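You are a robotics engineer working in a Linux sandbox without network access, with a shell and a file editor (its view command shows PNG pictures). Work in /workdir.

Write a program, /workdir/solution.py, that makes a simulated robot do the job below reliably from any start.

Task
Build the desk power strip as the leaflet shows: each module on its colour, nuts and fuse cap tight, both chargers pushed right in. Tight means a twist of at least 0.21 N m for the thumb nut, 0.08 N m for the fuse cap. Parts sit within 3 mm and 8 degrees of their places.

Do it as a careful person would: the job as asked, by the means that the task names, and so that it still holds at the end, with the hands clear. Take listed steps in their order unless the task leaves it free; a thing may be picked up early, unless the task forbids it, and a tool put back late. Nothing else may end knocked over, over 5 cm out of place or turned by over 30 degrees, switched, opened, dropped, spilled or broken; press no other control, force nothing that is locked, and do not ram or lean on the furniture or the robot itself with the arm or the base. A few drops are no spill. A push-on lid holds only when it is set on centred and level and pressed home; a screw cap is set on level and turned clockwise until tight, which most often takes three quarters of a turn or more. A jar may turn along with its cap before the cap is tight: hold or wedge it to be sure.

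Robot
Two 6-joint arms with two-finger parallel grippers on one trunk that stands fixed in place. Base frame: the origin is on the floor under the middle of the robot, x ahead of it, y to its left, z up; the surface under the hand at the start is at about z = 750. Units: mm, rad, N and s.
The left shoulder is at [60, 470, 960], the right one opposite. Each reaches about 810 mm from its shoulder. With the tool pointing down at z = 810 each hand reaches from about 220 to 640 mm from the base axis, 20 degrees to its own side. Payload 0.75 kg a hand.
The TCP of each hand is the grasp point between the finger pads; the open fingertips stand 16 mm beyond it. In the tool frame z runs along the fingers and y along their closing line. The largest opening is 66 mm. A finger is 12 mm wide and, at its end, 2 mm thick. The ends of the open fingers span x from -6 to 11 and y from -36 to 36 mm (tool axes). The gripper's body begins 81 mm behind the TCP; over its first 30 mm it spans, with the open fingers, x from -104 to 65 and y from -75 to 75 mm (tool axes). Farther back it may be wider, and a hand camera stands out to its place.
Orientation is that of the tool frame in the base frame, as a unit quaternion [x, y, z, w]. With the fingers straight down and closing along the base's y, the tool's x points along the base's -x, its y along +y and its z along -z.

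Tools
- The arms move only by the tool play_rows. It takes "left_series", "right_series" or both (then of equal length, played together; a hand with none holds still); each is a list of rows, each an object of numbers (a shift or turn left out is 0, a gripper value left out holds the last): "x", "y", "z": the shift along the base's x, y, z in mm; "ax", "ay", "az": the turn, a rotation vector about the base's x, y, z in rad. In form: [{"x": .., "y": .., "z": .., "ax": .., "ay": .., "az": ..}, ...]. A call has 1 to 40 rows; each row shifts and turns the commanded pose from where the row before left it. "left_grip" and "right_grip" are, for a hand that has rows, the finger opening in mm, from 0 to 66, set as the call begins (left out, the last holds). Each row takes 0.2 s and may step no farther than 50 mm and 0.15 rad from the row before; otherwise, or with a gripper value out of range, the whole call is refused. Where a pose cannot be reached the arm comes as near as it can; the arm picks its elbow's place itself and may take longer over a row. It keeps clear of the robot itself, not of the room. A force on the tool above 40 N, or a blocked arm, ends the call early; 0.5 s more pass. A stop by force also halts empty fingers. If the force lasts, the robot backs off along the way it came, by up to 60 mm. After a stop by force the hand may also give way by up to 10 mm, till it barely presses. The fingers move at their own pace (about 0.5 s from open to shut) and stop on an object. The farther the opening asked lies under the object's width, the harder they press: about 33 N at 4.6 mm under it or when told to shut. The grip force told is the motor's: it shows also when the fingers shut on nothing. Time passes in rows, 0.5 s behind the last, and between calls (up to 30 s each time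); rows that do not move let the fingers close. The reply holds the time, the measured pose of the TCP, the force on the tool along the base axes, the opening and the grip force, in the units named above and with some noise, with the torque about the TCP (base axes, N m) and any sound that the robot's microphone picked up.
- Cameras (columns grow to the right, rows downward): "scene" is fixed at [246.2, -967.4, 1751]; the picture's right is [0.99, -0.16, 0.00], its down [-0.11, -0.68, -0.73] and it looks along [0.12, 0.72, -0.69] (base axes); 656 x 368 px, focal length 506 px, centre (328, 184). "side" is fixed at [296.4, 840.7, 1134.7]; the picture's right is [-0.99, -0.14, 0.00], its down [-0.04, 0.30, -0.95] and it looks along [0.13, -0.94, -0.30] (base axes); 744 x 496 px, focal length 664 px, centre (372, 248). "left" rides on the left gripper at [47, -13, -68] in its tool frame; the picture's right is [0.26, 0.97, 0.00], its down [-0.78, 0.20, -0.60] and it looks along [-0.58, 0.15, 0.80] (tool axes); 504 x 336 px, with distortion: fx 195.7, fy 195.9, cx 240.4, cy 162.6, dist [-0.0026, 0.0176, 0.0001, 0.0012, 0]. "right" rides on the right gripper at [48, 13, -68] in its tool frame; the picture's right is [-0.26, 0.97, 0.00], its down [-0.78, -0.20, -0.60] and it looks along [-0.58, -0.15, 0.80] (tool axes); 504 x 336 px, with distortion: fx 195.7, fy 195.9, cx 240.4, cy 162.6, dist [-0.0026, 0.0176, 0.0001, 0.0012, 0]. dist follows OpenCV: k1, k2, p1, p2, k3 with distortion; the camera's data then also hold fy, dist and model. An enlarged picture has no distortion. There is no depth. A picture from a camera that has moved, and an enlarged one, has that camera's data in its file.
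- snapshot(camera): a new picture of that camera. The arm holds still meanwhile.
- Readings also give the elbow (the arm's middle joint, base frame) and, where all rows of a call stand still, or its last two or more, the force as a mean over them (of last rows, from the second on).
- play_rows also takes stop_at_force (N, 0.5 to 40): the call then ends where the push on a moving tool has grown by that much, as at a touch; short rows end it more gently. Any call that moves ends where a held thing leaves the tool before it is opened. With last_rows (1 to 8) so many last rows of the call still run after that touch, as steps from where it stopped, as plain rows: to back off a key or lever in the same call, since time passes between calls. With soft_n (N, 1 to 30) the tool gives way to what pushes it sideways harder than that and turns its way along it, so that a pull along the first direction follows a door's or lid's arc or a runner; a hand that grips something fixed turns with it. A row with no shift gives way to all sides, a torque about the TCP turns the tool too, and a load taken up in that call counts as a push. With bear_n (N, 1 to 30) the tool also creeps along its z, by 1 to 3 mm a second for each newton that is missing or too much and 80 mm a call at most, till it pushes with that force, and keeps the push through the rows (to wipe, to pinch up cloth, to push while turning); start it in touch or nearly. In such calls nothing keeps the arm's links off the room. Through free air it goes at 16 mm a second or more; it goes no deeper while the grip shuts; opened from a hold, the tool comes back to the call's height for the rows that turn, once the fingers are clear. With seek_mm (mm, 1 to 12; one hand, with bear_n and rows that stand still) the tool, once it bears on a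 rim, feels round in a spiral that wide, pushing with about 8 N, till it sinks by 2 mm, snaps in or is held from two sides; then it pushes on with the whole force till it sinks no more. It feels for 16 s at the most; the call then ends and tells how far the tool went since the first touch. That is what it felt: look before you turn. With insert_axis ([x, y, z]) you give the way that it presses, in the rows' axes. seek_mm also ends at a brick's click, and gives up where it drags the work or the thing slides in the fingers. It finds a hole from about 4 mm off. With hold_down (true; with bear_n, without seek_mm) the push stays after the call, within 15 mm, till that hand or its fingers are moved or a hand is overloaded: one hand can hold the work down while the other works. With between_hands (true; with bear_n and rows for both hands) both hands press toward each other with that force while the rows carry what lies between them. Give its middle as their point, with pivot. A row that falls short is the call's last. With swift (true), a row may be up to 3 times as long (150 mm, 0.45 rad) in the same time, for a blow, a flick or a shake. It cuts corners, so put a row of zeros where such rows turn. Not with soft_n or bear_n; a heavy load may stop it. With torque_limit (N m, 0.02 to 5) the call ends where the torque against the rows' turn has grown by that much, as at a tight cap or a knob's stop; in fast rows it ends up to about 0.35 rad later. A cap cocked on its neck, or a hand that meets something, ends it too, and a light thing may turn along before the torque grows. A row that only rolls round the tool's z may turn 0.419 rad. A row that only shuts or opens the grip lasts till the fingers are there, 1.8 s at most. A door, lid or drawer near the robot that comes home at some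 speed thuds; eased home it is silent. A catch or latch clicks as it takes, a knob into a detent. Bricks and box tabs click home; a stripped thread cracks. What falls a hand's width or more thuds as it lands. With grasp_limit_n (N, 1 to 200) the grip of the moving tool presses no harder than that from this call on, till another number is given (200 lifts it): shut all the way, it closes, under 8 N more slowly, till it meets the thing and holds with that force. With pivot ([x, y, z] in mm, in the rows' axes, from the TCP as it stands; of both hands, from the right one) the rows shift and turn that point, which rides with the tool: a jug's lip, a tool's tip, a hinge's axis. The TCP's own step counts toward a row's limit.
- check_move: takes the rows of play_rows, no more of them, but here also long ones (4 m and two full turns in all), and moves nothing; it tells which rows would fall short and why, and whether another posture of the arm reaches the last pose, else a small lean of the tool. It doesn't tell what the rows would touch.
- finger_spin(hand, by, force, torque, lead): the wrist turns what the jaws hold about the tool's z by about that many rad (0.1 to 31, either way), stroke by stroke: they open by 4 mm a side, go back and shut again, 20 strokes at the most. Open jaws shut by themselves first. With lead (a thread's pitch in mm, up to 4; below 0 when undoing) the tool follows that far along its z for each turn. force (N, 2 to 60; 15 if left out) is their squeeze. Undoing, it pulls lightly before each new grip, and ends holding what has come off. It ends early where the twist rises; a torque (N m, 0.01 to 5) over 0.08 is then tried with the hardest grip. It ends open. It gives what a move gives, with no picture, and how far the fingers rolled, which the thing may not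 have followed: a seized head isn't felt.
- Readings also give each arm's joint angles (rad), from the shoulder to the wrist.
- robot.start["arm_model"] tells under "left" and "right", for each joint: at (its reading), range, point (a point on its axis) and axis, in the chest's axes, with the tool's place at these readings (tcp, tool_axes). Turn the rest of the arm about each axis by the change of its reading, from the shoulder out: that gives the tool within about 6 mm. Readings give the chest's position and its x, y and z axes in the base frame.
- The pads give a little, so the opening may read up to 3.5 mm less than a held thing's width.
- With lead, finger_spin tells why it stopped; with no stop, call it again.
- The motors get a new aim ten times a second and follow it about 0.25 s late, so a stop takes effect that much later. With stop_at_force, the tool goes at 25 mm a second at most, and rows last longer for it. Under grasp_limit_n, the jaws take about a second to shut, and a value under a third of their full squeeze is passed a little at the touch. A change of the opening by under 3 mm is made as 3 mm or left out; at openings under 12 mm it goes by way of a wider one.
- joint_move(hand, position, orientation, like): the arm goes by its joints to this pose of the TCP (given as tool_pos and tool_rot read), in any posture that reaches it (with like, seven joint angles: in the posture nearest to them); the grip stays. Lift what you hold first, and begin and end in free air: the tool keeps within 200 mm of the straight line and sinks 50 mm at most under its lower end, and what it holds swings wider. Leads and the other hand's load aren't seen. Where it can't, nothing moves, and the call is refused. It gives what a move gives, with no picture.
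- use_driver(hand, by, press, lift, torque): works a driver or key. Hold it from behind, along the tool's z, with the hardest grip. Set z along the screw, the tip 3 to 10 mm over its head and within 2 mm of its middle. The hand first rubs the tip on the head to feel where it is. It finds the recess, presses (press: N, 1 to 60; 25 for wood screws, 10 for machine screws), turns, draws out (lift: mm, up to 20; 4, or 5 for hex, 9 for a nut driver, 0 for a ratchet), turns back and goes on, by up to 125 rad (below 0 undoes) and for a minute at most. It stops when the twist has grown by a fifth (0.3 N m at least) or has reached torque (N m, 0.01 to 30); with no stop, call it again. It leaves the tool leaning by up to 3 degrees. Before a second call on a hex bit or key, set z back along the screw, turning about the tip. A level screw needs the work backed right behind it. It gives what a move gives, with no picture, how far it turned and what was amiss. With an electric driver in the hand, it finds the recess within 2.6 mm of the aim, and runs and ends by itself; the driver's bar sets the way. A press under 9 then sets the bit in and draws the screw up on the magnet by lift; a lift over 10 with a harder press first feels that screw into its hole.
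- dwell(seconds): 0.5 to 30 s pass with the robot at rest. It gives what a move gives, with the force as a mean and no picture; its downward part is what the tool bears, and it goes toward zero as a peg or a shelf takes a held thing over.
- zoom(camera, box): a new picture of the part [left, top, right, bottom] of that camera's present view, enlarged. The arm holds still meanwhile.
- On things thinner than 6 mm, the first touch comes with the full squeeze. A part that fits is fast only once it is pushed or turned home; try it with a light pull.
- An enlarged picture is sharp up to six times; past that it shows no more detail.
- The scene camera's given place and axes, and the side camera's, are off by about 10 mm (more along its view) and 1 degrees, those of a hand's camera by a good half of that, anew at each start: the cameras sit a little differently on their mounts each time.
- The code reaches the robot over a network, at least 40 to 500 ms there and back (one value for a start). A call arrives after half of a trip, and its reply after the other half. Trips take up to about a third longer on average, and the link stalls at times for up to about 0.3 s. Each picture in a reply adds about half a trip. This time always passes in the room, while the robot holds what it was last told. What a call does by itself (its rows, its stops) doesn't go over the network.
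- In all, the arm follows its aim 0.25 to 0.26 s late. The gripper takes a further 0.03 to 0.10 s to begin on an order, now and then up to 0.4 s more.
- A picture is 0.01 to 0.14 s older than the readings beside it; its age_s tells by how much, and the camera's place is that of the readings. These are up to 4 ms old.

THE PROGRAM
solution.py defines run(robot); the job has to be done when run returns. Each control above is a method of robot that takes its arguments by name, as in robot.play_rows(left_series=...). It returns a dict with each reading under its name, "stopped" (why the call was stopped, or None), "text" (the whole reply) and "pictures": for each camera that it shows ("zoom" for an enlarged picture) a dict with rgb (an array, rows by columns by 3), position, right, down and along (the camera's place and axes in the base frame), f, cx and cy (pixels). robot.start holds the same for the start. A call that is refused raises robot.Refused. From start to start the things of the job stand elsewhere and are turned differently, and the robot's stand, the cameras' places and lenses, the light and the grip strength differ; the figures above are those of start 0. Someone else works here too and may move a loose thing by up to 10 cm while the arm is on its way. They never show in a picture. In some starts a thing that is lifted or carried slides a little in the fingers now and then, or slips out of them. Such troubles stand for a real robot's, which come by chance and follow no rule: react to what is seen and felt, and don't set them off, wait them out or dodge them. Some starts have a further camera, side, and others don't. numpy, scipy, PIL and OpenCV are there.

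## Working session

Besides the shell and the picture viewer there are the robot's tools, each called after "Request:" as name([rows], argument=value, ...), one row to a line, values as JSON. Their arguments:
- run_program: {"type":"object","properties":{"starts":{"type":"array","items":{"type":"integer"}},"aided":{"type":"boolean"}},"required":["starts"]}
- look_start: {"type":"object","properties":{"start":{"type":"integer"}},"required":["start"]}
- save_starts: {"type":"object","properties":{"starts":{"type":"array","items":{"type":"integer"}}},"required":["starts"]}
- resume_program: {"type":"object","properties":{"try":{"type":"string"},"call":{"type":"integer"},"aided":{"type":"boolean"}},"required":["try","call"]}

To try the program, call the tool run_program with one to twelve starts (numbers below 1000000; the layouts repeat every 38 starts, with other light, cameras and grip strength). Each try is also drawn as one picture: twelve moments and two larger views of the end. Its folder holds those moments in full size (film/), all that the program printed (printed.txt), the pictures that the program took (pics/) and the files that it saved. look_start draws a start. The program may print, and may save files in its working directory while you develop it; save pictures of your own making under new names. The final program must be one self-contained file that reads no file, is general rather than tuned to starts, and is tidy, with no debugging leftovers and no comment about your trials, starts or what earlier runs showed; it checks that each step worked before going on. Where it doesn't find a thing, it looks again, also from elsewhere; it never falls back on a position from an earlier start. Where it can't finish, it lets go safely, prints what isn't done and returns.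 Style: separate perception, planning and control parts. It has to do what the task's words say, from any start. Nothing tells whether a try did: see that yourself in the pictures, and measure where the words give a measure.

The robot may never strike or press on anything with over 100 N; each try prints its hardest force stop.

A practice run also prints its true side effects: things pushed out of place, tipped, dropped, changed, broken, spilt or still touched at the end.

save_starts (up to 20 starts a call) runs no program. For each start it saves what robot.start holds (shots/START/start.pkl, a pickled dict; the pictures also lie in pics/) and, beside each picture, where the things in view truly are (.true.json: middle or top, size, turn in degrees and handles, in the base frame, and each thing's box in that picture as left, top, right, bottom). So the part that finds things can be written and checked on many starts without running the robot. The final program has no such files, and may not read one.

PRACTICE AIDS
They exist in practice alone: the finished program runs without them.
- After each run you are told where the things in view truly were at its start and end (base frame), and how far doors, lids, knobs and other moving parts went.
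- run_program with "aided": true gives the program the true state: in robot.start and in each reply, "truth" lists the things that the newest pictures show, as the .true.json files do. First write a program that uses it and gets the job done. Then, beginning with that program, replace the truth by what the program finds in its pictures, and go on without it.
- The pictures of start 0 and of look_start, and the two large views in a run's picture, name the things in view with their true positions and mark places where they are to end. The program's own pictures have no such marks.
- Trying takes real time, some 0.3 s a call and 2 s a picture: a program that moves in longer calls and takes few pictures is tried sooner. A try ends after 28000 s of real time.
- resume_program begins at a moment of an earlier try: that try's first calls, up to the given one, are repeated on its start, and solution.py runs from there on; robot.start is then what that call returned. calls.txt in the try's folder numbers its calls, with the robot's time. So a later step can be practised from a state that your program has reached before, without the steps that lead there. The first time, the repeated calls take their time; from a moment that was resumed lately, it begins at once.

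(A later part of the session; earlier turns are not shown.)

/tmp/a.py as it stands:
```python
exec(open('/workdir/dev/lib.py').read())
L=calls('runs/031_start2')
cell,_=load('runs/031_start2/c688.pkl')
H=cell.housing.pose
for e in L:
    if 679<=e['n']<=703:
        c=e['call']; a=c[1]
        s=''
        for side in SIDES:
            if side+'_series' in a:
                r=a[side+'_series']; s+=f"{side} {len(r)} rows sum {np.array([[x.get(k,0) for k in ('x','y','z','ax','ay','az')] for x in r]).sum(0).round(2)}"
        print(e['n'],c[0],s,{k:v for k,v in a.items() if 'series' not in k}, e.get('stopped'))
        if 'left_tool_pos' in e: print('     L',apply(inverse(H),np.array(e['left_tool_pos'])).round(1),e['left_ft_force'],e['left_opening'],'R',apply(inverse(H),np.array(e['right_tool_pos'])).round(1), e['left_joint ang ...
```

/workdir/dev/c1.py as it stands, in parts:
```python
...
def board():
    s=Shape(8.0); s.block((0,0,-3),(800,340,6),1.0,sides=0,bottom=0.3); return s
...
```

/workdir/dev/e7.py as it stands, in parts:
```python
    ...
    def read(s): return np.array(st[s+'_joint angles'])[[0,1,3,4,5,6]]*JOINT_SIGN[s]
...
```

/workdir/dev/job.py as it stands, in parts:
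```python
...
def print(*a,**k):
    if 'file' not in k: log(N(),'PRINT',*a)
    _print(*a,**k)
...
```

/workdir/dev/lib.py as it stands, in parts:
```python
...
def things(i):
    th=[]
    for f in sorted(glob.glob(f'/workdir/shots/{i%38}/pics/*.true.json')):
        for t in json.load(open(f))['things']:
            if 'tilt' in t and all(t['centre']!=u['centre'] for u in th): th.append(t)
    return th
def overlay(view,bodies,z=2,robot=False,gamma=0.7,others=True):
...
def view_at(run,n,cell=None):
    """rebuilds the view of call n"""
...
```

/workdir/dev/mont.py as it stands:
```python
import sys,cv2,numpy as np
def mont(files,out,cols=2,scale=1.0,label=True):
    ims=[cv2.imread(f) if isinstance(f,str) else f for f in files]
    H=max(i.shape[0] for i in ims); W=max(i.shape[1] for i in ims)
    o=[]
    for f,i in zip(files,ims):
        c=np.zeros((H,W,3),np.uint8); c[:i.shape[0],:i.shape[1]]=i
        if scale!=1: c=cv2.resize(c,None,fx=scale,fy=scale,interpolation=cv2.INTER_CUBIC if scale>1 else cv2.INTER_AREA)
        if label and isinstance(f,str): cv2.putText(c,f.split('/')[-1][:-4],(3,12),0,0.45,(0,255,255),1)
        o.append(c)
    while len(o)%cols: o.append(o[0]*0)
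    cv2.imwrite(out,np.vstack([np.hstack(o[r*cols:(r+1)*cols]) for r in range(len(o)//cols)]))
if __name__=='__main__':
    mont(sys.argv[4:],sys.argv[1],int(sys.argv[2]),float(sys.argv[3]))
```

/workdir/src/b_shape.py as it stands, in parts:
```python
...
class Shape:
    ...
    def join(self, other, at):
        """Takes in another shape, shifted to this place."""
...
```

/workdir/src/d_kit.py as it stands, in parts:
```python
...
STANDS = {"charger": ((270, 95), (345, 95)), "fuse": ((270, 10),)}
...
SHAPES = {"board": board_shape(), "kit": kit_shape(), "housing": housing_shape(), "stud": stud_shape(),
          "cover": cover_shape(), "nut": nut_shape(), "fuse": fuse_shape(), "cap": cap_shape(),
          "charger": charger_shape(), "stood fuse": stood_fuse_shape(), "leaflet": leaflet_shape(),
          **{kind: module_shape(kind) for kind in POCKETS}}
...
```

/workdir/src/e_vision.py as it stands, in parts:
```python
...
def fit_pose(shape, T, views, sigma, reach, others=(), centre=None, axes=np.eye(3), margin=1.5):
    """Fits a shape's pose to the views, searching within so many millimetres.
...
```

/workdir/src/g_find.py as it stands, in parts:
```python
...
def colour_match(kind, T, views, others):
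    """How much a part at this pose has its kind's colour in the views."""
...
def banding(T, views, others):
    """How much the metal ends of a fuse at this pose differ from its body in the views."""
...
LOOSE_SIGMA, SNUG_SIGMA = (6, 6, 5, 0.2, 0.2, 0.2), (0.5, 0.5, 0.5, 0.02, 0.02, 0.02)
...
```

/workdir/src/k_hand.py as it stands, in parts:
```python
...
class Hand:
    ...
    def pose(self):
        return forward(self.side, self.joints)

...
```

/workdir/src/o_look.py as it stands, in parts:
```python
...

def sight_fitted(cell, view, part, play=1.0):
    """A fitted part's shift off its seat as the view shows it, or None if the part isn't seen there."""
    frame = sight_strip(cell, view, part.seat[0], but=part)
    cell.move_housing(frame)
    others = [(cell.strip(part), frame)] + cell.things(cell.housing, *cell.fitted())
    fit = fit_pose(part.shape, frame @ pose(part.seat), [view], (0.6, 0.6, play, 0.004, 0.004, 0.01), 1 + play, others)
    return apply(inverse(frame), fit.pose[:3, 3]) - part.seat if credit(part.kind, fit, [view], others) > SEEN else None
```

```bash
cd /workdir; sed -i '1s|^|import sys; sys.path.insert(0,"/workdir/dev")\n|' dev/lib.py; OMP_NUM_THREADS=1 python3 /tmp/a.py
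```

```text
679 zoom  {'camera': 'right', 'box': [188, 79, 297, 152]} None
680 zoom  {'camera': 'left', 'box': [163, 0, 408, 163]} None
681 play_rows left 6 rows sum [  1.33   3.03 -25.52   0.01  -0.01  -0.01] {} None
     L [-146.4    0.1  117.2] [3.3, -4.0, 3.8] 24.7 R [-15.7 -46.7 159.3] [0.777, 0.698, 0.0, 1.148, 0.091, 1.121, -0.049]
682 zoom  {'camera': 'right', 'box': [184, 71, 291, 142]} None
683 zoom  {'camera': 'left', 'box': [143, 0, 434, 193]} None
684 zoom  {'camera': 'right', 'box': [184, 70, 290, 141]} None
685 zoom  {'camera': 'left', 'box': [140, 0, 432, 194]} None
686 play_rows right 2 rows sum [0. 0. 0. 0. 0. 0.] {} None
     L [-147.    -0.3  116.1] [2.1, -2.4, 3.2] 24.7 R [-16.2 -46.3 159.5] [0.777, 0.7, 0.0, 1.152, 0.091, 1.121, -0.049]
687 play_rows left 2 rows sum [0. 0. 0. 0. 0. 0.] {} None
     L [-147.1   -0.4  115.8] [2.3, -2.0, 3.2] 24.7 R [-16.3 -46.2 159.6] [0.777, 0.7, 0.0, 1.152, 0.091, 1.121, -0.049]
688 play_rows left 2 rows sum [ 1.79 -1.87 21.19 -0.02 -0.02 -0.  ] {} None
     L [-149.5   -0.5  118.6] [0.2, 0.3, -5.8] 24.7 R [-16.4 -46.  159.3] [0.775, 0.7, 0.0, 1.141, 0.082, 1.143, -0.047]
689 play_rows right 15 rows sum [ -60.84 -419.14   93.56   -0.61    0.62   -0.77] {} None
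     L [-148.8   -0.1  120.6] [1.4, -1.2, -5.6] 24.7 R [400.  -99.4 256.1] [0.777, 0.698, 0.0, 1.138, 0.082, 1.145, -0.047]
690 play_rows left 9 rows sum [-148.12  -87.23  -65.31    0.17    0.09   -0.34] {} stopped in row 8 (left hand): the arm was blocked; the commanded pose is now the measured one
     L [-138.5  -11.2  103.6] [9.5, -9.7, 3.3] 25.1 R [ 400.3 -100.2  255.8] [0.827, 0.768, 0.0, 1.059, 0.007, 1.222, -0.049]
691 play_rows right 2 rows sum [0. 0. 0. 0. 0. 0.] {} None
     L [-138.6  -10.9  103.8] [11.1, -11.6, 1.6] 25.1 R [ 400.2 -100.   255.8] [0.826, 0.766, 0.0, 1.059, 0.009, 1.22, -0.051]
692 play_rows left 2 rows sum [0. 0. 0. 0. 0. 0.] {} None
     L [-138.6  -10.9  103.9] [10.3, -10.0, 2.3] 25.1 R [ 400.2 -100.   255.8] [0.826, 0.766, 0.0, 1.061, 0.009, 1.22, -0.051]
693 play_rows left 2 rows sum [ 0.89 -1.29 29.68 -0.02 -0.01 -0.  ] {} None
     L [-139.9  -13.   120. ] [0.0, 0.5, -6.3] 25.1 R [ 400.2 -100.   255.8] [0.827, 0.744, 0.0, 1.047, 0.01, 1.26, -0.051]
694 play_rows left 8 rows sum [-137.07  -75.47  -70.34    0.08    0.11   -0.25] {} stopped in row 7 (left hand): the arm was blocked; the commanded pose is now the measured one
     L [-141.   -13.8  103.9] [3.7, -1.5, -0.4] 25.5 R [ 400.3 -100.1  255.7] [0.834, 0.777, 0.0, 1.04, -0.016, 1.26, -0.047]
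695 play_rows right 2 rows sum [0. 0. 0. 0. 0. 0.] {} None
     L [-140.8  -14.1  104. ] [3.9, -1.0, -2.0] 25.5 R [400.2 -99.9 255.7] [0.836, 0.777, 0.0, 1.04, -0.014, 1.262, -0.047]
696 play_rows left 2 rows sum [0. 0. 0. 0. 0. 0.] {} None
     L [-140.8  -14.1  104.1] [2.5, -0.8, -1.3] 25.5 R [400.2 -99.9 255.7] [0.836, 0.775, 0.0, 1.04, -0.014, 1.262, -0.047]
697 play_rows left 2 rows sum [ 0.77 -1.19 29.1  -0.01 -0.01 -0.  ] {} None
     L [-139.   -19.4  120.5] [0.7, -0.5, -6.9] 25.1 R [400.3 -99.9 255.7] [0.845, 0.757, 0.0, 1.018, -0.016, 1.311, -0.049]
698 play_rows left 8 rows sum [-131.66  -75.54  -70.71    0.04    0.11   -0.23] {} None
     L [ -58.3 -148.4   72.4] [2.0, -1.1, 3.5] 25.1 R [400.3 -99.9 255.6] [1.098, 0.826, 0.0, 1.056, 0.056, 1.251, -0.049]
699 play_rows left 16 rows sum [0. 0. 0. 0. 0. 0.] {'bear_n': 2} None
     L [ -58.  -149.    48.1] [2.3, -5.1, 6.3] 24.7 R [400.3 -99.9 255.6] [1.098, 0.862, 0.0, 1.072, 0.058, 1.203, -0.056]
700 play_rows left 3 rows sum [0. 0. 0. 0. 0. 0.] {'left_grip': 38.0} None
     L [ -58.3 -148.7   46.5] [1.5, -2.7, 3.7] 37.6 R [400.3 -99.9 255.6] [1.098, 0.862, 0.0, 1.077, 0.056, 1.196, -0.056]
701 play_rows left 5 rows sum [ 1.17 -2.45 22.57 -0.02 -0.01 -0.  ] {} None
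     L [ -60.7 -151.    49. ] [3.3, -6.4, -6.1] 37.6 R [400.4 -99.9 255.6] [1.1, 0.857, 0.0, 1.077, 0.058, 1.216, -0.054]
702 play_rows left 3 rows sum [-0.92  1.35 30.91 -0.    0.   -0.  ] {} None
     L [ -62.7 -151.9   78.5] [0.9, -0.9, -7.0] 37.6 R [400.4 -99.9 255.6] [1.098, 0.813, 0.0, 1.061, 0.058, 1.283, -0.052]
703 play_rows left 2 rows sum [0. 0. 0. 0. 0. 0.] {'left_grip': 66.0} None
     L [ -62.6 -151.7   79.3] [0.3, -0.7, -5.5] 65.7 R [400.4 -99.9 255.6] [1.098, 0.812, 0.0, 1.059, 0.058, 1.283, -0.052]
```

```bash
cd /workdir; cat src/e_vision.py
```

```text
# ======================================================================================
# Perception: pictures, and poses fitted to the edges in them.
# ======================================================================================

class View:
    """A picture, the camera's pose, and the bodies of the robot that stand in the way."""

    jitter = 1.2e-3  # the angle by which the camera's aim may be off

    def __init__(self, picture, camera):
        self.camera = camera
        self.rgb = picture["rgb"]
        self.size = np.array(self.rgb.shape[1::-1])
        axes = np.c_[picture["right"], picture["down"], picture["along"]]
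        self.read = pose(picture["position"], Rotation.from_matrix(axes).as_matrix())
        self.pose = self.read
        self.focal = np.array([picture["f"], picture.get("fy", picture["f"])])
        self.centre = np.array([picture["cx"], picture["cy"]]) - 0.5
        self.dist = picture.get("dist")
        self.joints, self.openings = {}, {}
        self.robot = []

    @property
    def eye(self):
        return self.pose[:3, 3]

    def smooth(self):
        return cv2.GaussianBlur(self.rgb.astype(np.float32), (0, 0), 0.7)

    def field(self, blur):
        """Where edges are and which way they run: the gradient's doubled angle, blurred."""
        gx, gy = cv2.Sobel(self.smooth, -1, 1, 0) / 8, cv2.Sobel(self.smooth, -1, 0, 1) / 8
        xx, yy, xy = (gx * gx).sum(2), (gy * gy).sum(2), (gx * gy).sum(2)
        return cv2.GaussianBlur(np.dstack([xx - yy, 2 * xy]) / (xx + yy + 25)[..., None], (0, 0), blur)

    def move(self, by):
        """Moves the camera, with the fingers before it."""
        self.pose = by @ self.pose
        self.robot[:2] = [(shape, by @ T) for shape, T in self.robot[:2]]

    def project(self, points):
        """Pixels of points; what lies behind the camera lands far outside the picture."""
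        local = (points - self.eye) @ self.pose[:3, :3]
        depth = local[..., 2:]
        flat = np.where(depth > 5, np.clip(local[..., :2] / np.maximum(depth, 5), -9, 9), 9)
        if self.dist is not None:
            k1, k2, p1, p2, k3 = self.dist
            x, y = flat[..., :1], flat[..., 1:]
            r2 = np.minimum(x * x + y * y, 4)
            skew = np.concatenate([2 * p1 * x * y + p2 * (r2 + 2 * x * x),
                                   p1 * (r2 + 2 * y * y) + 2 * p2 * x * y], -1)
            flat = flat * (1 + r2 * (k1 + r2 * (k2 + r2 * k3))) + skew
        return flat * self.focal + self.centre

    def inside(self, pixels, border=2):
        return ((pixels >= border) & (pixels <= self.size - 1 - border)).all(-1)

    def look_up(self, image, pixels):
        """The image's values at the pixels, zero outside of it."""
        index = np.clip(np.rint(pixels).astype(int), 0, self.size - 1)
        values = image[index[..., 1], index[..., 0]]
        return values * self.inside(pixels, 0).reshape(values.shape[:pixels.ndim - 1] + (1,) * (image.ndim - 2))

    def scale(self, point):
        """Pixels a millimetre at this point."""
        return self.focal[0] / max(20.0, (point - self.eye) @ self.pose[:3, 2])

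    def shows(self, points, others=(), margin=1.5):
        """Which points are in the picture, with neither the robot nor the other bodies before them."""
        shown = self.inside(self.project(points))
        for bodies, grow in ((self.robot, margin), (others, -0.1)):
            for shape, T in bodies:
                if shown.any():
                    back = inverse(T)
                    shown[shown] = ~shape.hides(apply(back, points[shown]), apply(back, self.eye), grow)
        return shown


def visible_edges(view, shape, T, others=(), margin=1.5, most=400):
    """Places, tangents and weights of the shape's edge points that the view shows."""
    eye = apply(inverse(T), view.eye)
    points, tangents, weights = shape.edges(eye)
    kept = np.flatnonzero((weights > 0) & view.inside(view.project(apply(T, points))))
    kept = kept[::1 + len(kept) // (2 * most)]
    kept = kept[~shape.hides(points[kept], eye, -0.15)]
    kept = kept[view.shows(apply(T, points[kept]), others, margin)]
    return apply(T, points[kept]), tangents[kept] @ T[:3, :3].T, weights[kept]


class Match:
    """For each visible edge point of a shape, the nearest edges in the picture, across it."""

    def __init__(self, view, shape, T, reach, others=(), margin=1.5):
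        """reach is how far to search, in pixels."""
        self.view = view
        self.points, tangents, self.weights = visible_edges(view, shape, T, others, margin)
        self.count = len(self.points)
        self.across = unit(cross(self.points - view.eye, tangents))
        if self.count:
            self._measure(tangents, reach)

    def _measure(self, tangents, reach):
        view = self.view
        pixels = view.project(self.points)
        along = unit(view.project(self.points + 0.1 * tangents) - pixels)
        normal = np.c_[-along[:, 1], along[:, 0]]
        gain = ((view.project(self.points + 0.1 * self.across) - pixels) * normal).sum(1) / 0.1
        self.across *= np.sign(gain)[:, None]
        self.gain = np.maximum(np.abs(gain), 1e-3)
        step = 0.5 if reach < 8 else 1.0
        offsets = np.arange(-reach - 2 * step, reach + 2.1 * step, step)
        profile = 0
        for slide in (-1.5, 0, 1.5):
            at = ((pixels + slide * along)[:, None] + offsets[:, None] * normal[:, None]).astype(np.float32)
            profile += cv2.remap(view.smooth, at[..., 0], at[..., 1], cv2.INTER_LINEAR,
                                 borderMode=cv2.BORDER_REPLICATE) / 3
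        slope = np.linalg.norm(profile[:, 2:] - profile[:, :-2], axis=2) / (2 * step)
        before, here, after = slope[:, :-2], slope[:, 1:-1], slope[:, 2:]
        peaks = np.where((here >= before) & (here > after), here, 0)
        best = np.argsort(-peaks, axis=1)[:, :4]
        shift = 0.5 * step * (before - after) / np.minimum(before - 2 * here + after, -1e-6)
        self.offsets = np.take_along_axis(offsets[2:-2] + np.clip(shift, -step, step), best, 1)
        self.strengths = np.clip((np.take_along_axis(peaks, best, 1) - 1.5) / 8, 0, 1) ** 0.5

    def rates(self, centre):
        """Pixels that each point moves across its edge as the shape shifts and turns about centre."""
        return np.c_[self.across, cross(self.points - centre, self.across)] * self.gain[:, None]

    def weigh(self, moved, width):
        """The offsets left to the likeliest edges once the points have moved, and the trust in them."""
        left = self.offsets - moved[:, None]
        trust = self.strengths / (1 + (left / (width + 0.12 * self.gain[:, None])) ** 2) ** 2
        rows, best = np.arange(self.count), trust.argmax(1)
        return left[rows, best], trust[rows, best]

    def precision(self):
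        """Each point's weight as a measurement; the points of one picture err together."""
        return self.weights / (0.35 ** 2 + (0.12 * self.gain) ** 2) * min(1.0, 40 / self.weights.sum())


def solve(terms, information, offset, widths):
    """The step of the unknowns that best fits the matches, given their prior.

    A term is a match and how far its points move with each unknown. Returns the step and
    the share of the edges that then lie on edges in the pictures.
    """
    step = np.zeros(len(offset))
    for width in widths:
        total, pull, found, count = information.copy(), -information @ (offset + step), 0.0, 1e-9
        for match, rates in terms:
            left, trust = match.weigh(rates @ step, width)
            weighted = rates.T * (trust * match.precision())
            total += weighted @ rates
            pull += weighted @ left
            share = min(1.0, 60 / match.weights.sum())
            found += share * match.weights @ match.weigh(rates @ step, 1.2)[1]
            count += share * match.weights.sum()
        step += np.linalg.solve(total, pull)
    return step, found / count


Fit = collections.namedtuple("Fit", "pose support count")


def fit_pose(shape, T, views, sigma, reach, others=(), centre=None, axes=np.eye(3), margin=1.5):
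    """Fits a shape's pose to the views, searching within so many millimetres.

    The prior is T with the standard deviations sigma (shift, turn; in the given axes) about
    centre, a point of the shape.
    """
    pivot = pose(shape.centre if centre is None else centre)
    now = prior = T @ pivot
    frame, aims = np.kron(np.eye(2), axes), np.zeros((len(views), 2))
    information = np.diag(np.r_[np.zeros(6), np.repeat([view.jitter for view in views], 2) ** -2])
    information[:6, :6] = frame @ np.diag(np.array(sigma, float) ** -2) @ frame.T
    for share in (1.0, 0.6, 0.3, 0.0):
        terms, widest = [], 0
        for k, view in enumerate(views):
            pixels = min(24.0, 2.5 + share * reach * view.scale(now[:3, 3]))
            seen = swung(now @ inverse(pivot), view.eye, view.pose[:3, :2] @ aims[k])
            match = Match(view, shape, seen, pixels, others, margin)
            if match.count > 3:
                rates = np.zeros((match.count, len(information)))
                rates[:, :6] = match.rates(now[:3, 3])
                rates[:, 6 + 2 * k:8 + 2 * k] = match.rates(view.eye)[:, 3:] @ view.pose[:3, :2]
                terms.append((match, rates))
                widest = max(widest, pixels)
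        offset = np.r_[difference(now, prior), aims.ravel()]
        step, support = solve(terms, information, offset, np.geomspace(max(widest, 1), 0.9 + share, 6))
        now, aims = nudged(now, step[:6]), aims + step[6:].reshape(aims.shape)
    return Fit(now @ inverse(pivot), support, sum(match.count for match, _ in terms))


def edge_directions(view, points, tangents, weights):
    """What the view's field holds where these edge points lie on edges, weighted to a sum of one."""
    along = unit(view.project(points + 0.5 * tangents) - view.project(points))
    doubled = np.c_[along[:, 1] ** 2 - along[:, 0] ** 2, -2 * along[:, 0] * along[:, 1]]
    return doubled * weights[:, None] / weights.sum()


def promising(shape, starts, shifts, views, step, others=(), count=3, margin=1.5):
    """Of the start poses, each shifted in all these ways, the few whose edges fit the views best."""
    scores = np.zeros((len(starts), len(shifts)))
    for view in views:
        blur = 0.45 * step * view.scale(apply(starts[0], shape.centre))
        field = view.field(max(1.0, 1.4 ** round(math.log(blur, 1.4))))
        for k, T in enumerate(starts):
            points, tangents, weights = visible_edges(view, shape, T, others, margin, max(70, int(shape.radius)))
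            if len(points) > 8:
                found = view.look_up(field, view.project(points + shifts[:, None]))
                scores[k] += (found * edge_directions(view, points, tangents, weights)).sum((1, 2))
    best = []
    for _ in range(count):
        k, n = np.unravel_index(scores.argmax(), scores.shape)
        best.append(shifted(starts[k], shifts[n]))
        alike = [norm(difference(T, starts[k])[3:]) * shape.radius < 3 * step for T in starts]
        scores[np.ix_(alike, np.linalg.norm(shifts - shifts[n], axis=1) < 1.6 * step)] = -np.inf
    return best


def steps_within(spread, step):
    count = int(spread / step)
    return np.arange(-count, count + 1) * step


def best_fit(fits, favour=0.0):
    """The fit that the edges bear out best; one that is mostly out of sight counts for less."""
    support, count = np.array([(fit.support, fit.count) for fit in fits]).T
    support[0] += favour
    return fits[int(np.argmax(support * np.minimum(1.0, (count + 1) / (0.8 * count.max() + 1)) ** 0.4))]


def track(shape, T, views, sigma, spread, sweep, others=(), centre=None, axes=np.eye(3), margin=1.5):
    """Fits a shape that may have slid in the plane of the first two axes.

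    It may have gone by spread along them and turned by sweep about the third. A fit that lies
    away from T has to be clearly the better one.
    """
    centre = shape.centre if centre is None else centre
    step = max(1.5, spread / 7)
    angles = steps_within(sweep, max(sweep / 4, 1.5 * step / shape.radius))
    starts = [swung(T, apply(T, centre), angle * axes[:, 2]) for angle in angles]
    shifts = np.array(list(itertools.product(steps_within(spread, step), repeat=2))) @ axes[:, :2].T
    starts = [T] + promising(shape, starts, shifts, views, step, others, 2, margin)
    return best_fit([fit_pose(shape, start, views, sigma, 1.5 * step, others, centre, axes, margin)
                     for start in starts], 0.03)
```

```bash
cd /workdir; for s in 12 0 5 1 2 7; do echo == $s; grep -E "SCREW|cinch|turned|sight_fitted (nut|cap)|plugged|hold" runs/031_start$s/dev.txt | cut -c1-150 | awk '/turned/{t=t" "$3; next} {if(t)print "     turns"t; t=""; print}' | sed 's/sight_fitted/sf/' | head -42; done | cut -c1-170 | head -190
```

```text
== 12
305   sf nut r d [-0.1 -0.3  0.5] sup 0.80 140
305 SCREW nut right lean 0 5.4 rad
311   hold [-112.8    0.5   47.3] lean 0 [-8.3, 6.8, 10.6]
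314   sf nut r d [ 1.6 -0.1  1.3] sup 0.91 140
     turns 5.40 5.40 5.41 5.40
348   sf nut r d [ 1.   0.1 -0.8] sup 0.87 140
     turns 5.41 5.40 5.23
374   sf nut r d [0.8 0.1 0. ] sup 0.79 140
385   cinch True [0.2, 0.04, -0.0, 0.34, 0.23, 0.45, 0.32, 0.5, 0.47] 25.2 33.3
389   sf nut r d [0.6 0.1 0.8] sup 0.87 141
423   sf nut l d [-2.   0.5  0.7] sup 0.86 140
423 SCREW nut left lean 0 5.4 rad
429   hold [112.3   0.1  47.6] lean 0 [-0.3, -0.7, 12.6]
432   sf nut l d [0.2 0.1 1.6] sup 0.84 140
     turns 5.41 5.40 5.40 5.40
467   sf nut l d [-0.4 -0.   1.1] sup 0.91 140
     turns 5.40 5.40 5.40
494   sf nut l d [-0.3 -0.   0. ] sup 0.91 140
     turns 5.41 5.38 0.74
528   cinch True [0.23, 0.21, 0.22, -0.07, 0.03, 0.24, 0.34, 0.42, 0.39] 25.2 32.9
532   sf nut l d [-1.1 -0.6  2.7] sup 0.87 141
537 SCREW nut left lean 0 5.4 rad
543   hold [111.5  -1.   47.4] lean 0 [3.9, 4.6, 13.2]
546   sf nut l d [-0.2  0.1 -1.8] sup 0.84 141
     turns 0.12
558   cinch True [0.25, 0.5, 0.47] 25.2 33.3
562   sf nut l d [-0.2 -0.2  0.3] sup 0.81 141
== 0
325   sf nut r d [-1.8  0.4  0.5] sup 0.83 140
325 SCREW nut right lean 0 5.4 rad
331   hold [-112.5    0.3   49.1] lean 15 [-9.4, 8.9, 12.2]
334   sf nut r d [-0.4  0.6  0.5] sup 0.90 142
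     turns 5.41 5.40 5.40 5.40
368   sf nut r d [-0.3  0.7 -0.3] sup 0.90 142
     turns 5.40 5.40 5.38
394   sf nut r d [-0.2  0.6 -0.1] sup 0.84 141
408   cinch True [0.16, 0.29, 0.33, 0.29, 0.19, 0.19, 0.04, 0.22, 0.28, 0.27, 0.39, 0.48] 25.1 33.1
412   sf nut r d [-0.6  0.3  1.4] sup 0.80 141
446   sf nut l d [-0.7  0.7  0.5] sup 0.79 140
446 SCREW nut left lean 0 5.4 rad
452   hold [110.    0.1  47.6] lean 1 [4.6, 3.5, 13.8]
455   sf nut l d [-0.3  0.4  1.1] sup 0.86 139
     turns 5.41 5.39 5.41 5.41
490   sf nut l d [ 0.1  0.4 -0.3] sup 0.86 130
     turns 5.41 5.40 5.39
517   sf nut l d [0.7 0.3 0.4] sup 0.87 140
     turns 0.79
532   cinch True [0.18, 0.23, 0.27, 0.33, 0.41, 0.4] 26.4 33.7
536   sf nut l d [-0.8 -0.1 -0.2] sup 0.82 140
652   sf cap l d [-0.1  0.  -0.3] sup 0.65 213
652 SCREW cap left lean 0 5.4 rad
658   hold [111.8  -0.7  47.7] lean 0 [-2.2, -0.9, 12.8]
661   sf cap l d [ 0.1 -0.3  1.8] sup 0.77 211
     turns 5.41 4.07
685   cinch True [0.17, 0.16, 0.37, 0.43] 24.5 33.0
689   sf cap l d [-0.2 -0.4 -1.1] sup 0.78 212
718   plugged True
751   plugged True
== 5
310   sf nut l d [-0.7 -0.   0.5] sup 0.82 139
310 SCREW nut left lean 0 5.4 rad
316   hold [54.7  0.1 47.3] lean 0 [-1.9, -1.8, 10.2]
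319   sf nut l d [ 0.1 -0.1  1.1] sup 0.85 139
     turns 5.40 5.40 5.39 5.40
355   sf nut l d [-0.3  0.6  0.7] sup 0.92 140
     turns 5.40 5.40 5.40
380   sf nut l d [-0.6 -0.2  0.2] sup 0.91 140
     turns 5.40 0.56
407   cinch True [0.22, 0.08, -0.03, 0.08, 0.2, 0.34, 0.28, 0.4, 0.48] 25.2 25.0
411   sf nut l d [-1.1 -0.4 -1.5] sup 0.86 140
445   sf nut r d [-0.5 -1.2 -1.4] sup 0.81 139
445 SCREW nut right lean 0 5.4 rad
451   hold [-112.8   -0.    46.9] lean 0 [-4.1, 6.3, 13.6]
454   sf nut r d [-0.4 -1.2  2.2] sup 0.86 139
     turns 5.40 5.40 5.41 5.41
488   sf nut r d [-0.4 -1.2 -2.1] sup 0.86 138
     turns 5.40 5.40 5.38
513   sf nut r d [-0.5 -0.7 -0.3] sup 0.83 139
     turns 0.07
529   cinch True [0.23, 0.3, 0.28, 0.28, 0.41, 0.25, 0.43, 0.53] 25.5 24.8
533   sf nut r d [-0.5 -1.6  1.4] sup 0.84 140
== 1
309   sf nut l d [-0.6  0.3 -0.1] sup 0.89 141
309 SCREW nut left lean 0 5.4 rad
315   hold [110.    1.2  49.8] lean 31 [-5.8, -5.2, 11.5]
318   sf nut l d [-0.5 -0.4 -0.2] sup 0.85 140
     turns 5.40 5.40 5.41 5.41
352   sf nut l d [-0.3 -0.5  0.2] sup 0.89 140
     turns 5.39 5.41 5.38
378   sf nut l d [-0.   0.2  0.8] sup 0.90 139
389   cinch True [0.27, 0.31, 0.34, 0.31, 0.42, 0.27, 0.1, 0.47, 0.54] 26.2 27.8
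393   sf nut l d [-1.  -0.7 -0.9] sup 0.83 139
448   sf nut r d [-0.  -0.2 -1.9] sup 0.82 142
448 SCREW nut right lean 10 1.3 rad
454   hold [-111.9   -0.2   45.7] lean 0 [0.2, 0.0, 15.3]
457   sf nut r d [-0.4 -0.5 -1.2] sup 0.86 142
     turns 1.31 1.30 1.31 1.31 1.30 1.31 1.30 1.30 1.31 1.30 1.30 1.30
537   sf nut r d [-0.4 -0.5 -0.3] sup 0.90 141
     turns 1.31 1.31 1.31 1.31 1.30 1.31 1.30 1.30 1.29 1.30 1.30
610   sf nut r d [-0.5 -0.6  0.3] sup 0.90 141
     turns 1.30 1.30 1.29 1.31 1.30 1.28 0.01
667   cinch False [0.24, 0.12, -0.08, 0.08, 0.25, 0.33, 0.3, 0.41, 0.37, 0.4, 0.38, 0.32, 0.22] 26.2 28.1
680   cinch True [0.14, 0.37, 0.35, 0.4, 0.27, 0.15, 0.25, 0.2] 23.7 27.9
684   sf nut r d [-1.9 -0.4  1.3] sup 0.75 142
830   sf cap l d [-0.5  0.2  0.8] sup 0.82 211
830 SCREW cap left lean 0 5.4 rad
836   hold [107.6  -1.4  49.9] lean 30 [-9.2, -8.2, 11.7]
839   sf cap l d [ 0.2 -0.3  2.1] sup 0.86 212
     turns 5.41 3.94
859   cinch True [0.21, 0.25] 24.6 28.1
863   sf cap l d [ 0.1 -0.3 -0.9] sup 0.86 211
867 SCREW cap left lean 0 5.4 rad
873   hold [109.7   2.2  49.9] lean 31 [-1.3, -1.3, 11.5]
876   sf cap l d [ 0.1 -0.2  0.5] sup 0.87 212
     turns 0.03
887   cinch True [0.26, 0.32] 25.0 28.2
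891   sf cap l d [-0.1 -0.4 -0.5] sup 0.84 211
895 SCREW cap left lean 0 5.4 rad
901   hold [110.2   3.2  50. ] lean 31 [-1.8, -3.1, 11.9]
904   sf cap l d [ 0.1 -0.2  0.6] sup 0.86 212
     turns 0.04
915   cinch True [0.27, 0.32] 25.0 28.0
919   sf cap l d [-0.1 -0.3 -0.6] sup 0.83 211
923 SCREW cap left lean 0 5.4 rad
== 2
329   sf nut r d [-0.5 -0.5 -0.6] sup 0.81 140
329 SCREW nut right lean 0 5.4 rad
335   hold [-111.4    0.1   47.1] lean 16 [-8.4, 10.8, 12.4]
338   sf nut r d [-0.2  0.3  0.6] sup 0.81 139
     turns 5.41 5.41 5.40 5.40
373   sf nut r d [-0.2  0.5 -0.9] sup 0.86 139
     turns 5.40 5.40 5.06
399   sf nut r d [-0.3  0.3 -0. ] sup 0.80 139
414   cinch True [0.03, 0.05, 0.12, 0.3, 0.29, 0.32, 0.35, 0.35, 0.29, 0.32, 0.37, 0.48, 0.45] 25.1 32.3
418   sf nut r d [-0.5  0.   1.6] sup 0.78 140
452   sf nut l d [-0.2  0.7 -1. ] sup 0.85 132
452 SCREW nut left lean 0 5.4 rad
458   hold [55.3 -0.1 45.9] lean 0 [-2.3, -1.7, 12.8]
461   sf nut l d [-0.1  0.4  0.9] sup 0.84 134
     turns 5.41 5.41 5.40 5.40
495   sf nut l d [ 0.6  0.4 -0.1] sup 0.92 140
     turns 5.41 5.41 5.39
521   sf nut l d [ 0.2  0.4 -0.4] sup 0.90 140
     turns 0.17
537   cinch True [0.15, 0.18, 0.26, 0.26, 0.32, 0.35, 0.43, 0.47] 25.1 31.8
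541   sf nut l d [-0.4 -0.1  1.4] sup 0.84 137
546 SCREW nut left lean 0 5.4 rad
552   hold [55.5  0.7 45.8] lean 0 [-0.6, -1.0, 11.5]
555   sf nut l d [-0.1  0.3 -0.3] sup 0.81 134
     turns 0.02
566   cinch True [0.47, 0.39] 25.1 31.9
570   sf nut l d [-0.4  0.2  0.3] sup 0.82 140
745   sf cap l d [-0.2  0.5  0.1] sup 0.69 214
745 SCREW cap left lean 0 5.4 rad
751   hold [112.6   0.   45.7] lean 0 [-5.7, -3.5, 12.8]
754   sf cap l d [ 0.3 -0.3  1. ] sup 0.86 194
     turns 5.40 3.99
775   cinch True [0.22, 0.44] 24.3 31.7
779   sf cap l d [ 0.3 -0.4 -0.1] sup 0.85 207
783 SCREW cap left lean 0 5.4 rad
789   hold [111.4   1.2  45.6] lean 0 [-0.6, -0.4, 13.6]
792   sf cap l d [ 0.3 -0.3  0.5] sup 0.87 204
     turns 0.03
804   cinch True [0.32, 0.46] 24.3 31.8
808   sf cap l d [ 0.1 -0.5 -0.6] sup 0.82 213
853   plugged True
925   plugged True
== 7
342   sf nut r d [-1.3  0.6  0.5] sup 0.83 140
342 SCREW nut right lean 0 5.4 rad
348   hold [-111.2    0.5   46.4] lean 0 [3.5, -4.0, 13.7]
351   sf nut r d [0.1 0.4 0.6] sup 0.92 140
     turns 5.41 5.40 5.40 5.41
385   sf nut r d [-0.2  0.7 -0.6] sup 0.87 141
     turns 5.41 5.40 5.39
411   sf nut r d [-0.2  1.  -0.6] sup 0.86 141
     turns 0.14
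426   cinch True [0.27, 0.28, 0.32, 0.38, 0.37, 0.43, 0.41] 25.7 27.6
430   sf nut r d [-0.3  0.4  0.6] sup 0.90 141
464   sf nut l d [-0.1  0.6 -2.3] sup 0.74 141
464 SCREW nut left lean 0 5.4 rad
470   hold [110.7  -1.3  47.7] lean 15 [-8.2, -6.8, 11.3]
473   sf nut l d [0.1 0.1 1.5] sup 0.77 139
     turns 5.40 5.40 5.40 5.40
508   sf nut l d [-0.1  0.1 -0.6] sup 0.87 139
     turns 5.41 5.40 5.38
534   sf nut l d [0.9 0.2 0.3] sup 0.86 140
     turns 0.15
553   cinch True [0.31, 0.28, 0.39, 0.36, 0.4, 0.25, 0.21, 0.41, 0.39] 25.5 27.3
```

```bash
cd /workdir; for s in 12 5; do echo == $s; grep -E "stood|banding|fuse is" runs/031_start$s/dev.txt | tail -22 | tr '\n' ';' | cut -c1-900; echo; done; cat > /tmp/a.py <<'E'
exec(open('/workdir/dev/lib.py').read())
import re
ims=[]
for s in (12,5,2):
    run=f'runs/031_start{s}'
    ns=[int(l.split()[0]) for l in open(run+'/dev.txt') if 'fuse is not where' in l][:2]
    for n in ns:
        cell,v=view_at(run,n); part=[p for p in cell.parts if p.kind=='fuse'][0]
        others=cell.things(part,cell.board); board=cell.board.pose
        T=pose(part.middle - part.shape.centre, board[:3, :3])
        fit = fit_pose(SHAPES["stood fuse"], T, [v], (3, 3, 1, 0.01, 0.01, 0.01), 7, others)
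        others = others + [(SHAPES["board"], fit.pose @ pose((*-np.array(STANDS["fuse"][0]), 0)))]
        alone = fit_pose(SHAPES["fuse"], fit.pose, [v], SNUG_SIGMA, 3, others)
        print(s,n,'stood',round(fit.support,2),fit.count,'alone',round(alone.support,2),alone.count,'col',round(colour_match('fuse',alone.pose,[v],others),2),'band',round(banding(alone.pose,[v],others),2))
        cv2.imwrite(f'/tmp/f{s}_{n}.png',overlay(v,[(SHAPES['stood fuse'],fit.pose)],1)); ims.append(f'/tmp/f{s}_{n}.png')
mont('/tmp/m.png',3,1.0,ims) if False else os.system('python3 dev/mont.py /tmp/m.png 3 1.0 '+' '.join(ims))
E
OMP_NUM_THREADS=1 python3 /tmp/a.py
```

```text
== 12
595 PRINT Trying again: the fuse is not where it was.;603   banding 0.44;603   stood 0.60 [2.3 1.4 0.7];606   banding 0.50;606   stood 0.63 [ 0.2 -1.   0.1];608   banding 0.52;608   stood 0.00 [-0.  -0.2  0.5];608 PRINT Trying again: the fuse is not where it was.;616   banding 0.43;616   stood 0.61 [2.1 1.4 0.8];619   banding 0.49;619   stood 0.64 [ 0.4 -0.8  0.2];621   banding 0.50;621   stood 0.00 [ 0.4 -0.3  0.1];621 PRINT Trying again: the fuse is not where it was.;629   banding 0.47;629   stood 0.67 [ 2.7  0.8 -0. ];632   banding 0.40;632   stood 0.57 [-0.2 -0.2  0.4];634   banding 0.46;634   stood 0.00 [ 0.2 -0.2 -0.1];634 PRINT Trying again: the fuse is not where it was.;

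== 5
549   stood 0.00 [-0.7 -0.4  0.1];549 PRINT Trying again: the fuse is not where it was.;557   banding 0.42;557   stood 0.66 [ 1.8  0.  -0.7];560   banding 0.30;560   stood 0.00 [-0.7 -0.4 -0.2];560 PRINT Trying again: the fuse is not where it was.;568   banding 0.42;568   stood 0.68 [ 1.7  0.2 -0.6];571   banding 0.36;571   stood 0.00 [-0.7 -0.4  0.1];571 PRINT Trying again: the fuse is not where it was.;579   banding 0.40;579   stood 0.70 [ 1.6 -0.2 -0.2];582   banding 0.30;582   stood 0.00 [-0.5 -0.3 -0.2];582 PRINT Trying again: the fuse is not where it was.;590   banding 0.44;590   stood 0.69 [ 1.6 -0.2 -0.4];593   banding 0.25;593   stood 0.00 [-0.6 -0.2  0.1];593 PRINT Trying again: the fuse is not where it was.;

12 569 stood 0.7 147 alone 0.66 92 col 0.15 band 0.54
12 582 stood 0.69 150 alone 0.7 92 col 0.14 band 0.52
5 538 stood 0.81 129 alone 0.84 94 col 0.0 band 0.37
5 549 stood 0.82 131 alone 0.86 93 col 0.03 band 0.34
2 575 stood 0.4 115 alone 0.53 93 col 1.0 band 0.02
2 586 stood 0.75 114 alone 0.86 93 col 0.65 band 0.08
```

View /tmp/m.png

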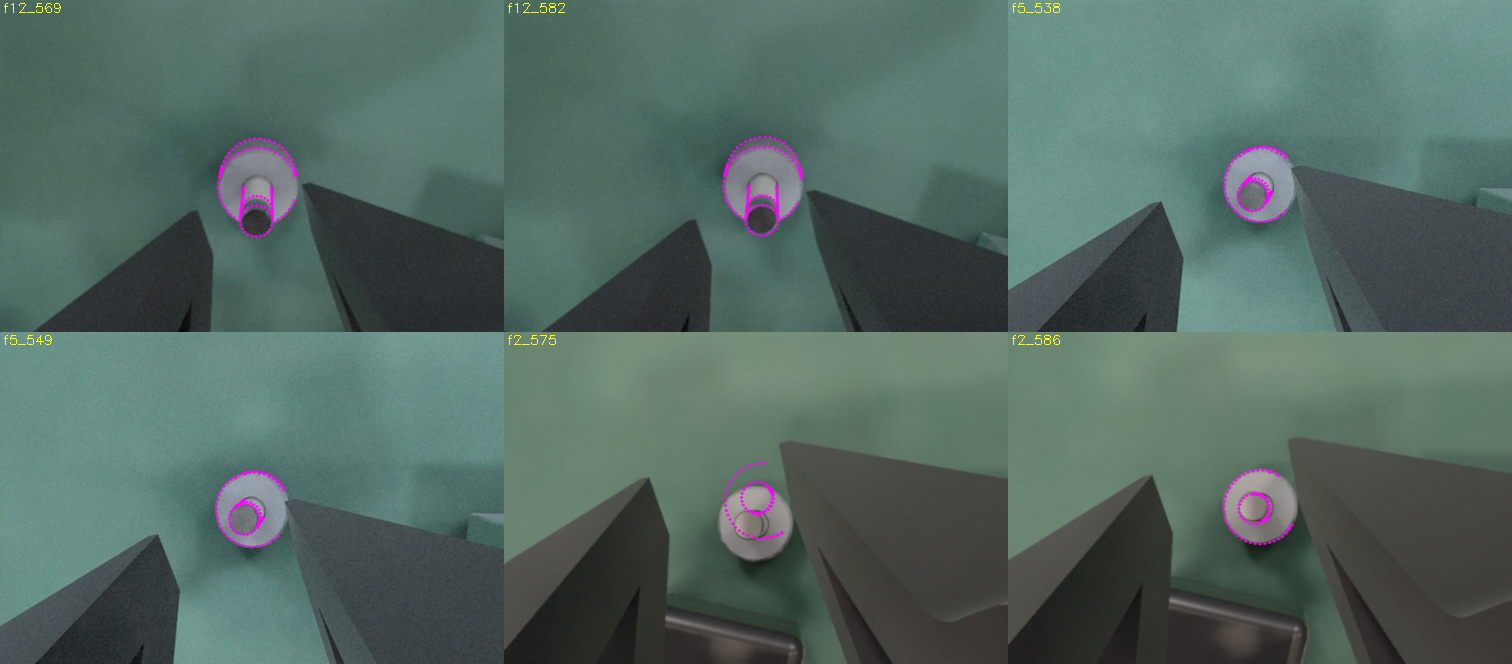

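```bash
cd /workdir; for s in 0 1 5 7 12; do echo == $s; grep -B4 PRINT runs/031_start$s/dev.txt | grep -v -E "banding|stood|^--" | grep -B3 -E "PRINT" | grep -v -E "fuse is not where|stuck short|sight_fitted|sight_strip|cinch|PLAN fuse|^--|inspect fuse" | cut -c1-170 | head -24; done; echo; for s in 0 1 2 5 7 12; do grep -h "sup " runs/031_start$s/dev.txt | awk -v s=$s '{for(i=1;i<=NF;i++) if($i=="sup"){v=$(i+1)}; k=$2" "$3; if($2=="sight_strip"&&$3!="strip")next; if(v<0.56) printf "%s:%s %s %s; ", s,$1,k,v}'; echo; done
```

```text
== 0
93 PLAN socket module 13.0 [-136 -140   17] pick:r20/w35 seat:r20/w35
97   sight_loose socket module r d [-7.8 10.8  0.1 -0.  -0.4 10.3] sup 0.21 369
97 PRINT Trying again: the socket module is not where it was.
590   inspect cap False score 0.67 [377.  -5.  10.] tilt 88
594   hollow 0.25
594   hollow 0.27
594 PRINT Trying again: the cap's open end is not to be made out.
751   plugged True
760 PRINT The power strip is built.
== 1
759   arrive [-0.2  1.1 -0.1 -0.1 -0.  -0. ]
760   shut right 26 25.0 27.6
763   sight_load cap r d [ 0.4  0.1  0.6 -0.   0.2 -0. ] sup 0.48 191
763 PRINT Trying again: the cap is not in the fingers as it was.
979 PRINT Giving up: the cap could not be fitted.
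983 PRINT Not done: charger, charger, cap.
== 5
596 PRINT Giving up: the fuse could not be fitted.
599 PRINT Not done: cap, charger, charger, fuse.
== 7
93 PLAN socket module 13.0 [-61 -63  17] pick:l10/w35 seat:l10/w35
96   sight_loose socket module l d [ 1.  -1.   0.1  0.1  0.1  0.4] sup 0.10 342
96 PRINT Trying again: the socket module is not where it was.
807   plugged True
815 PRINT The power strip is built.
== 12
124   sight_loose socket module l d [ 0.   0.3 -0.  -0.1  0.  -0. ] sup 0.85 318
126   arrive [ 0.9 -0.2 -0.3  0.1 -0.1 -0.4]
127   shut left 38 37.2 33.1
129 PRINT Trying again: the socket module has left the left hand.
637 PRINT Giving up: the fuse could not be fitted.
640 PRINT Not done: cap, charger, charger, fuse.

0:97 sight_loose socket 0.21; 0:636 sight_load cap 0.55; 
1:718 sight_strip strip 0.53; 1:763 sight_load cap 0.48; 1:796 sight_load cap 0.52; 
2:685 sight_strip strip 0.48; 2:730 sight_strip strip 0.54; 2:736 sight_strip strip 0.50; 2:848 sight_strip strip 0.55; 

7:96 sight_loose socket 0.10; 7:675 sight_load cap 0.52; 7:691 sight_load cap 0.54; 7:768 sight_strip strip 0.54; 
12:419 sight_strip strip 0.54; 
```

```bash
cd /workdir; python3 dev/mont.py /tmp/m.png 3 1.0 runs/031_start1/o/0763_cap.jpg runs/031_start1/o/0796_cap.jpg runs/031_start7/o/0675_cap.jpg runs/031_start2/o/0684_strip.jpg runs/031_start2/o/0735_strip.jpg runs/031_start1/o/071[78]_strip.jpg $(ls runs/031_start0/pics/* | grep png | awk -F/ '{split($4,a,"_"); print a[1]+0, $0}' | sort -n | awk '{print $2}' | head -0); cat > /tmp/a.py <<'E'
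exec(open('/workdir/dev/lib.py').read())
run='runs/031_start0'
ims=[]
for n in (592,594):
    cell,v=view_at(run,n); cv2.imwrite(f'/tmp/h{n}.png',overlay(v,[],1)); ims.append(f'/tmp/h{n}.png')
os.system('python3 dev/mont.py /tmp/m2.png 3 1.0 '+' '.join(ims)+' runs/031_start0/o/0590_i0.jpg')
E
OMP_NUM_THREADS=1 python3 /tmp/a.py; awk '$1>=580 && $1<=610' runs/031_start0/dev.txt | cut -c1-150;  awk '$1>=120 && $1<=150' runs/031_start12/dev.txt | cut -c1-150
```

```text
581   sight_strip strip l d [-0.3 -0.2  2.1 -0.  -0.2  0.2] sup 0.68 104
581   sight_strip fuse module l d [ 0.9 -0.3 -0.6] sup 0.65 139
581   sight_strip strip r d [ 0.8  2.3 -1.1 -0.2 -0.4 -0.1] sup 0.65 190
581   sight_strip fuse module r d [ 0.1  0.4 -0.1] sup 0.80 141
581   sight_load fuse l+r d [ 0.2 -0.  -0.2 -1.2 -0.1 -0. ] sup 0.76 37
581   go 0.0 at [ 0.9  0.8 49.2] [ 0.5 -1.6  0. ] off 1.2 Fz 6.4
585   sight_strip strip l d [-1.2 -0.   2.   0.1 -0.2  0.1] sup 0.66 179
585   sight_fitted fuse l d [ 0.4 -0.3 -0.8] sup 0.84 83
585   banding 0.51
585 INSPECT cap
590   inspect cap True score 0.67 [377.  -5.  10.] tilt 88
590   inspect cap False score 0.67 [377.  -5.  10.] tilt 88
594   hollow 0.25
594   hollow 0.27
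594 PRINT Trying again: the cap's open end is not to be made out.
596 INSPECT cap
600   inspect cap True score 0.65 [377.  -5.  11.] tilt 88
600   inspect cap False score 0.65 [377.  -5.  11.] tilt 88
604   hollow 0.39
604   hollow 0.17
604 PLAN cap 13.0 [376  -5  13] pick:r0/w26 pass:l45/w26 seat:l10/w26
607   sight_loose cap r d [-1.9 -0.5 -0.3 -1.1 -0.3  0.2] sup 0.69 223
609   sight_loose cap r d [ 0.1 -0.3 -0.2 -0.4 -0.1 -0. ] sup 0.70 219
122   sight_loose socket module l d [-0.3  0.3  1.1 -0.1 -0.2 -0.1] sup 0.86 342
124   sight_loose socket module l d [ 0.   0.3 -0.  -0.1  0.  -0. ] sup 0.85 318
126   arrive [ 0.9 -0.2 -0.3  0.1 -0.1 -0.4]
127   shut left 38 37.2 33.1
129 PRINT Trying again: the socket module has left the left hand.
132 PLAN charging module 13.0 [-265  110   17] pick:l30/w38 seat:l30/w38
135   sight_loose charging module l d [-0.7  0.1  1.5 -0.  -0.1  0.5] sup 0.91 257
137   sight_loose charging module l d [ 0.1 -0.2  0.  -0.  -0.1 -0. ] sup 0.87 229
139   arrive [-0.2 -0.6  0.1 -0.1  0.  -0.1]
140   shut left 38 36.9 33.0
143   sight_load charging module l d [ 0.1 -0.2 -2.6  0.3 -0.7  0.4] sup 0.80 171
143 PLAN charging module 13.0 [-266  111   57] seat:l31/w38
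145   sight_strip strip l d [ 0.3  0.   0.7 -0.   0.1  0. ] sup 0.87 198
145   sight_load charging module l d [ 0.2  0.1  2.3 -1.  -0.3 -0.1] sup 0.87 172
145   go 0.0 at [ 0.9 -4.4 59.7] [-0.3 -1.  -0.1] off 4.5 Fz 4.5
146   go 50.0 at [-0.  -3.  45.8] [-0.5 -0.1 -0.2] off 3.0 Fz 1.1
147   sight_strip strip l d [ 0.2  0.1  0.5 -0.   0.1 -0. ] sup 0.86 195
147   sight_load charging module l d [ 0.1 -0.5  0.5  1.8  0.1 -0. ] sup 0.87 170
147   go 0.0 at [-1.3 -2.9 46.2] [-0.7  1.6 -0.3] off 3.2 Fz 1.1
148   go 43.0 at [-1.7  1.  42.5] [0.1 0.6 0.2] off 1.9 Fz -4.0
149   sight_strip strip l d [-0.1  0.1  0.2 -0.   0.1  0. ] sup 0.84 207
149   sight_load charging module l d [-0.  -0.  -0.   0.2  0.3  0. ] sup 0.88 170
149   go 0.0 at [-2.5  1.  41.9] [-0.2  0.6  0.1] off 2.7 Fz -4.0
150   go 38.0 at [ 1.1  1.9 42.6] [ 0.5 -0.4 -0.3] off 2.2 Fz 2.9
```

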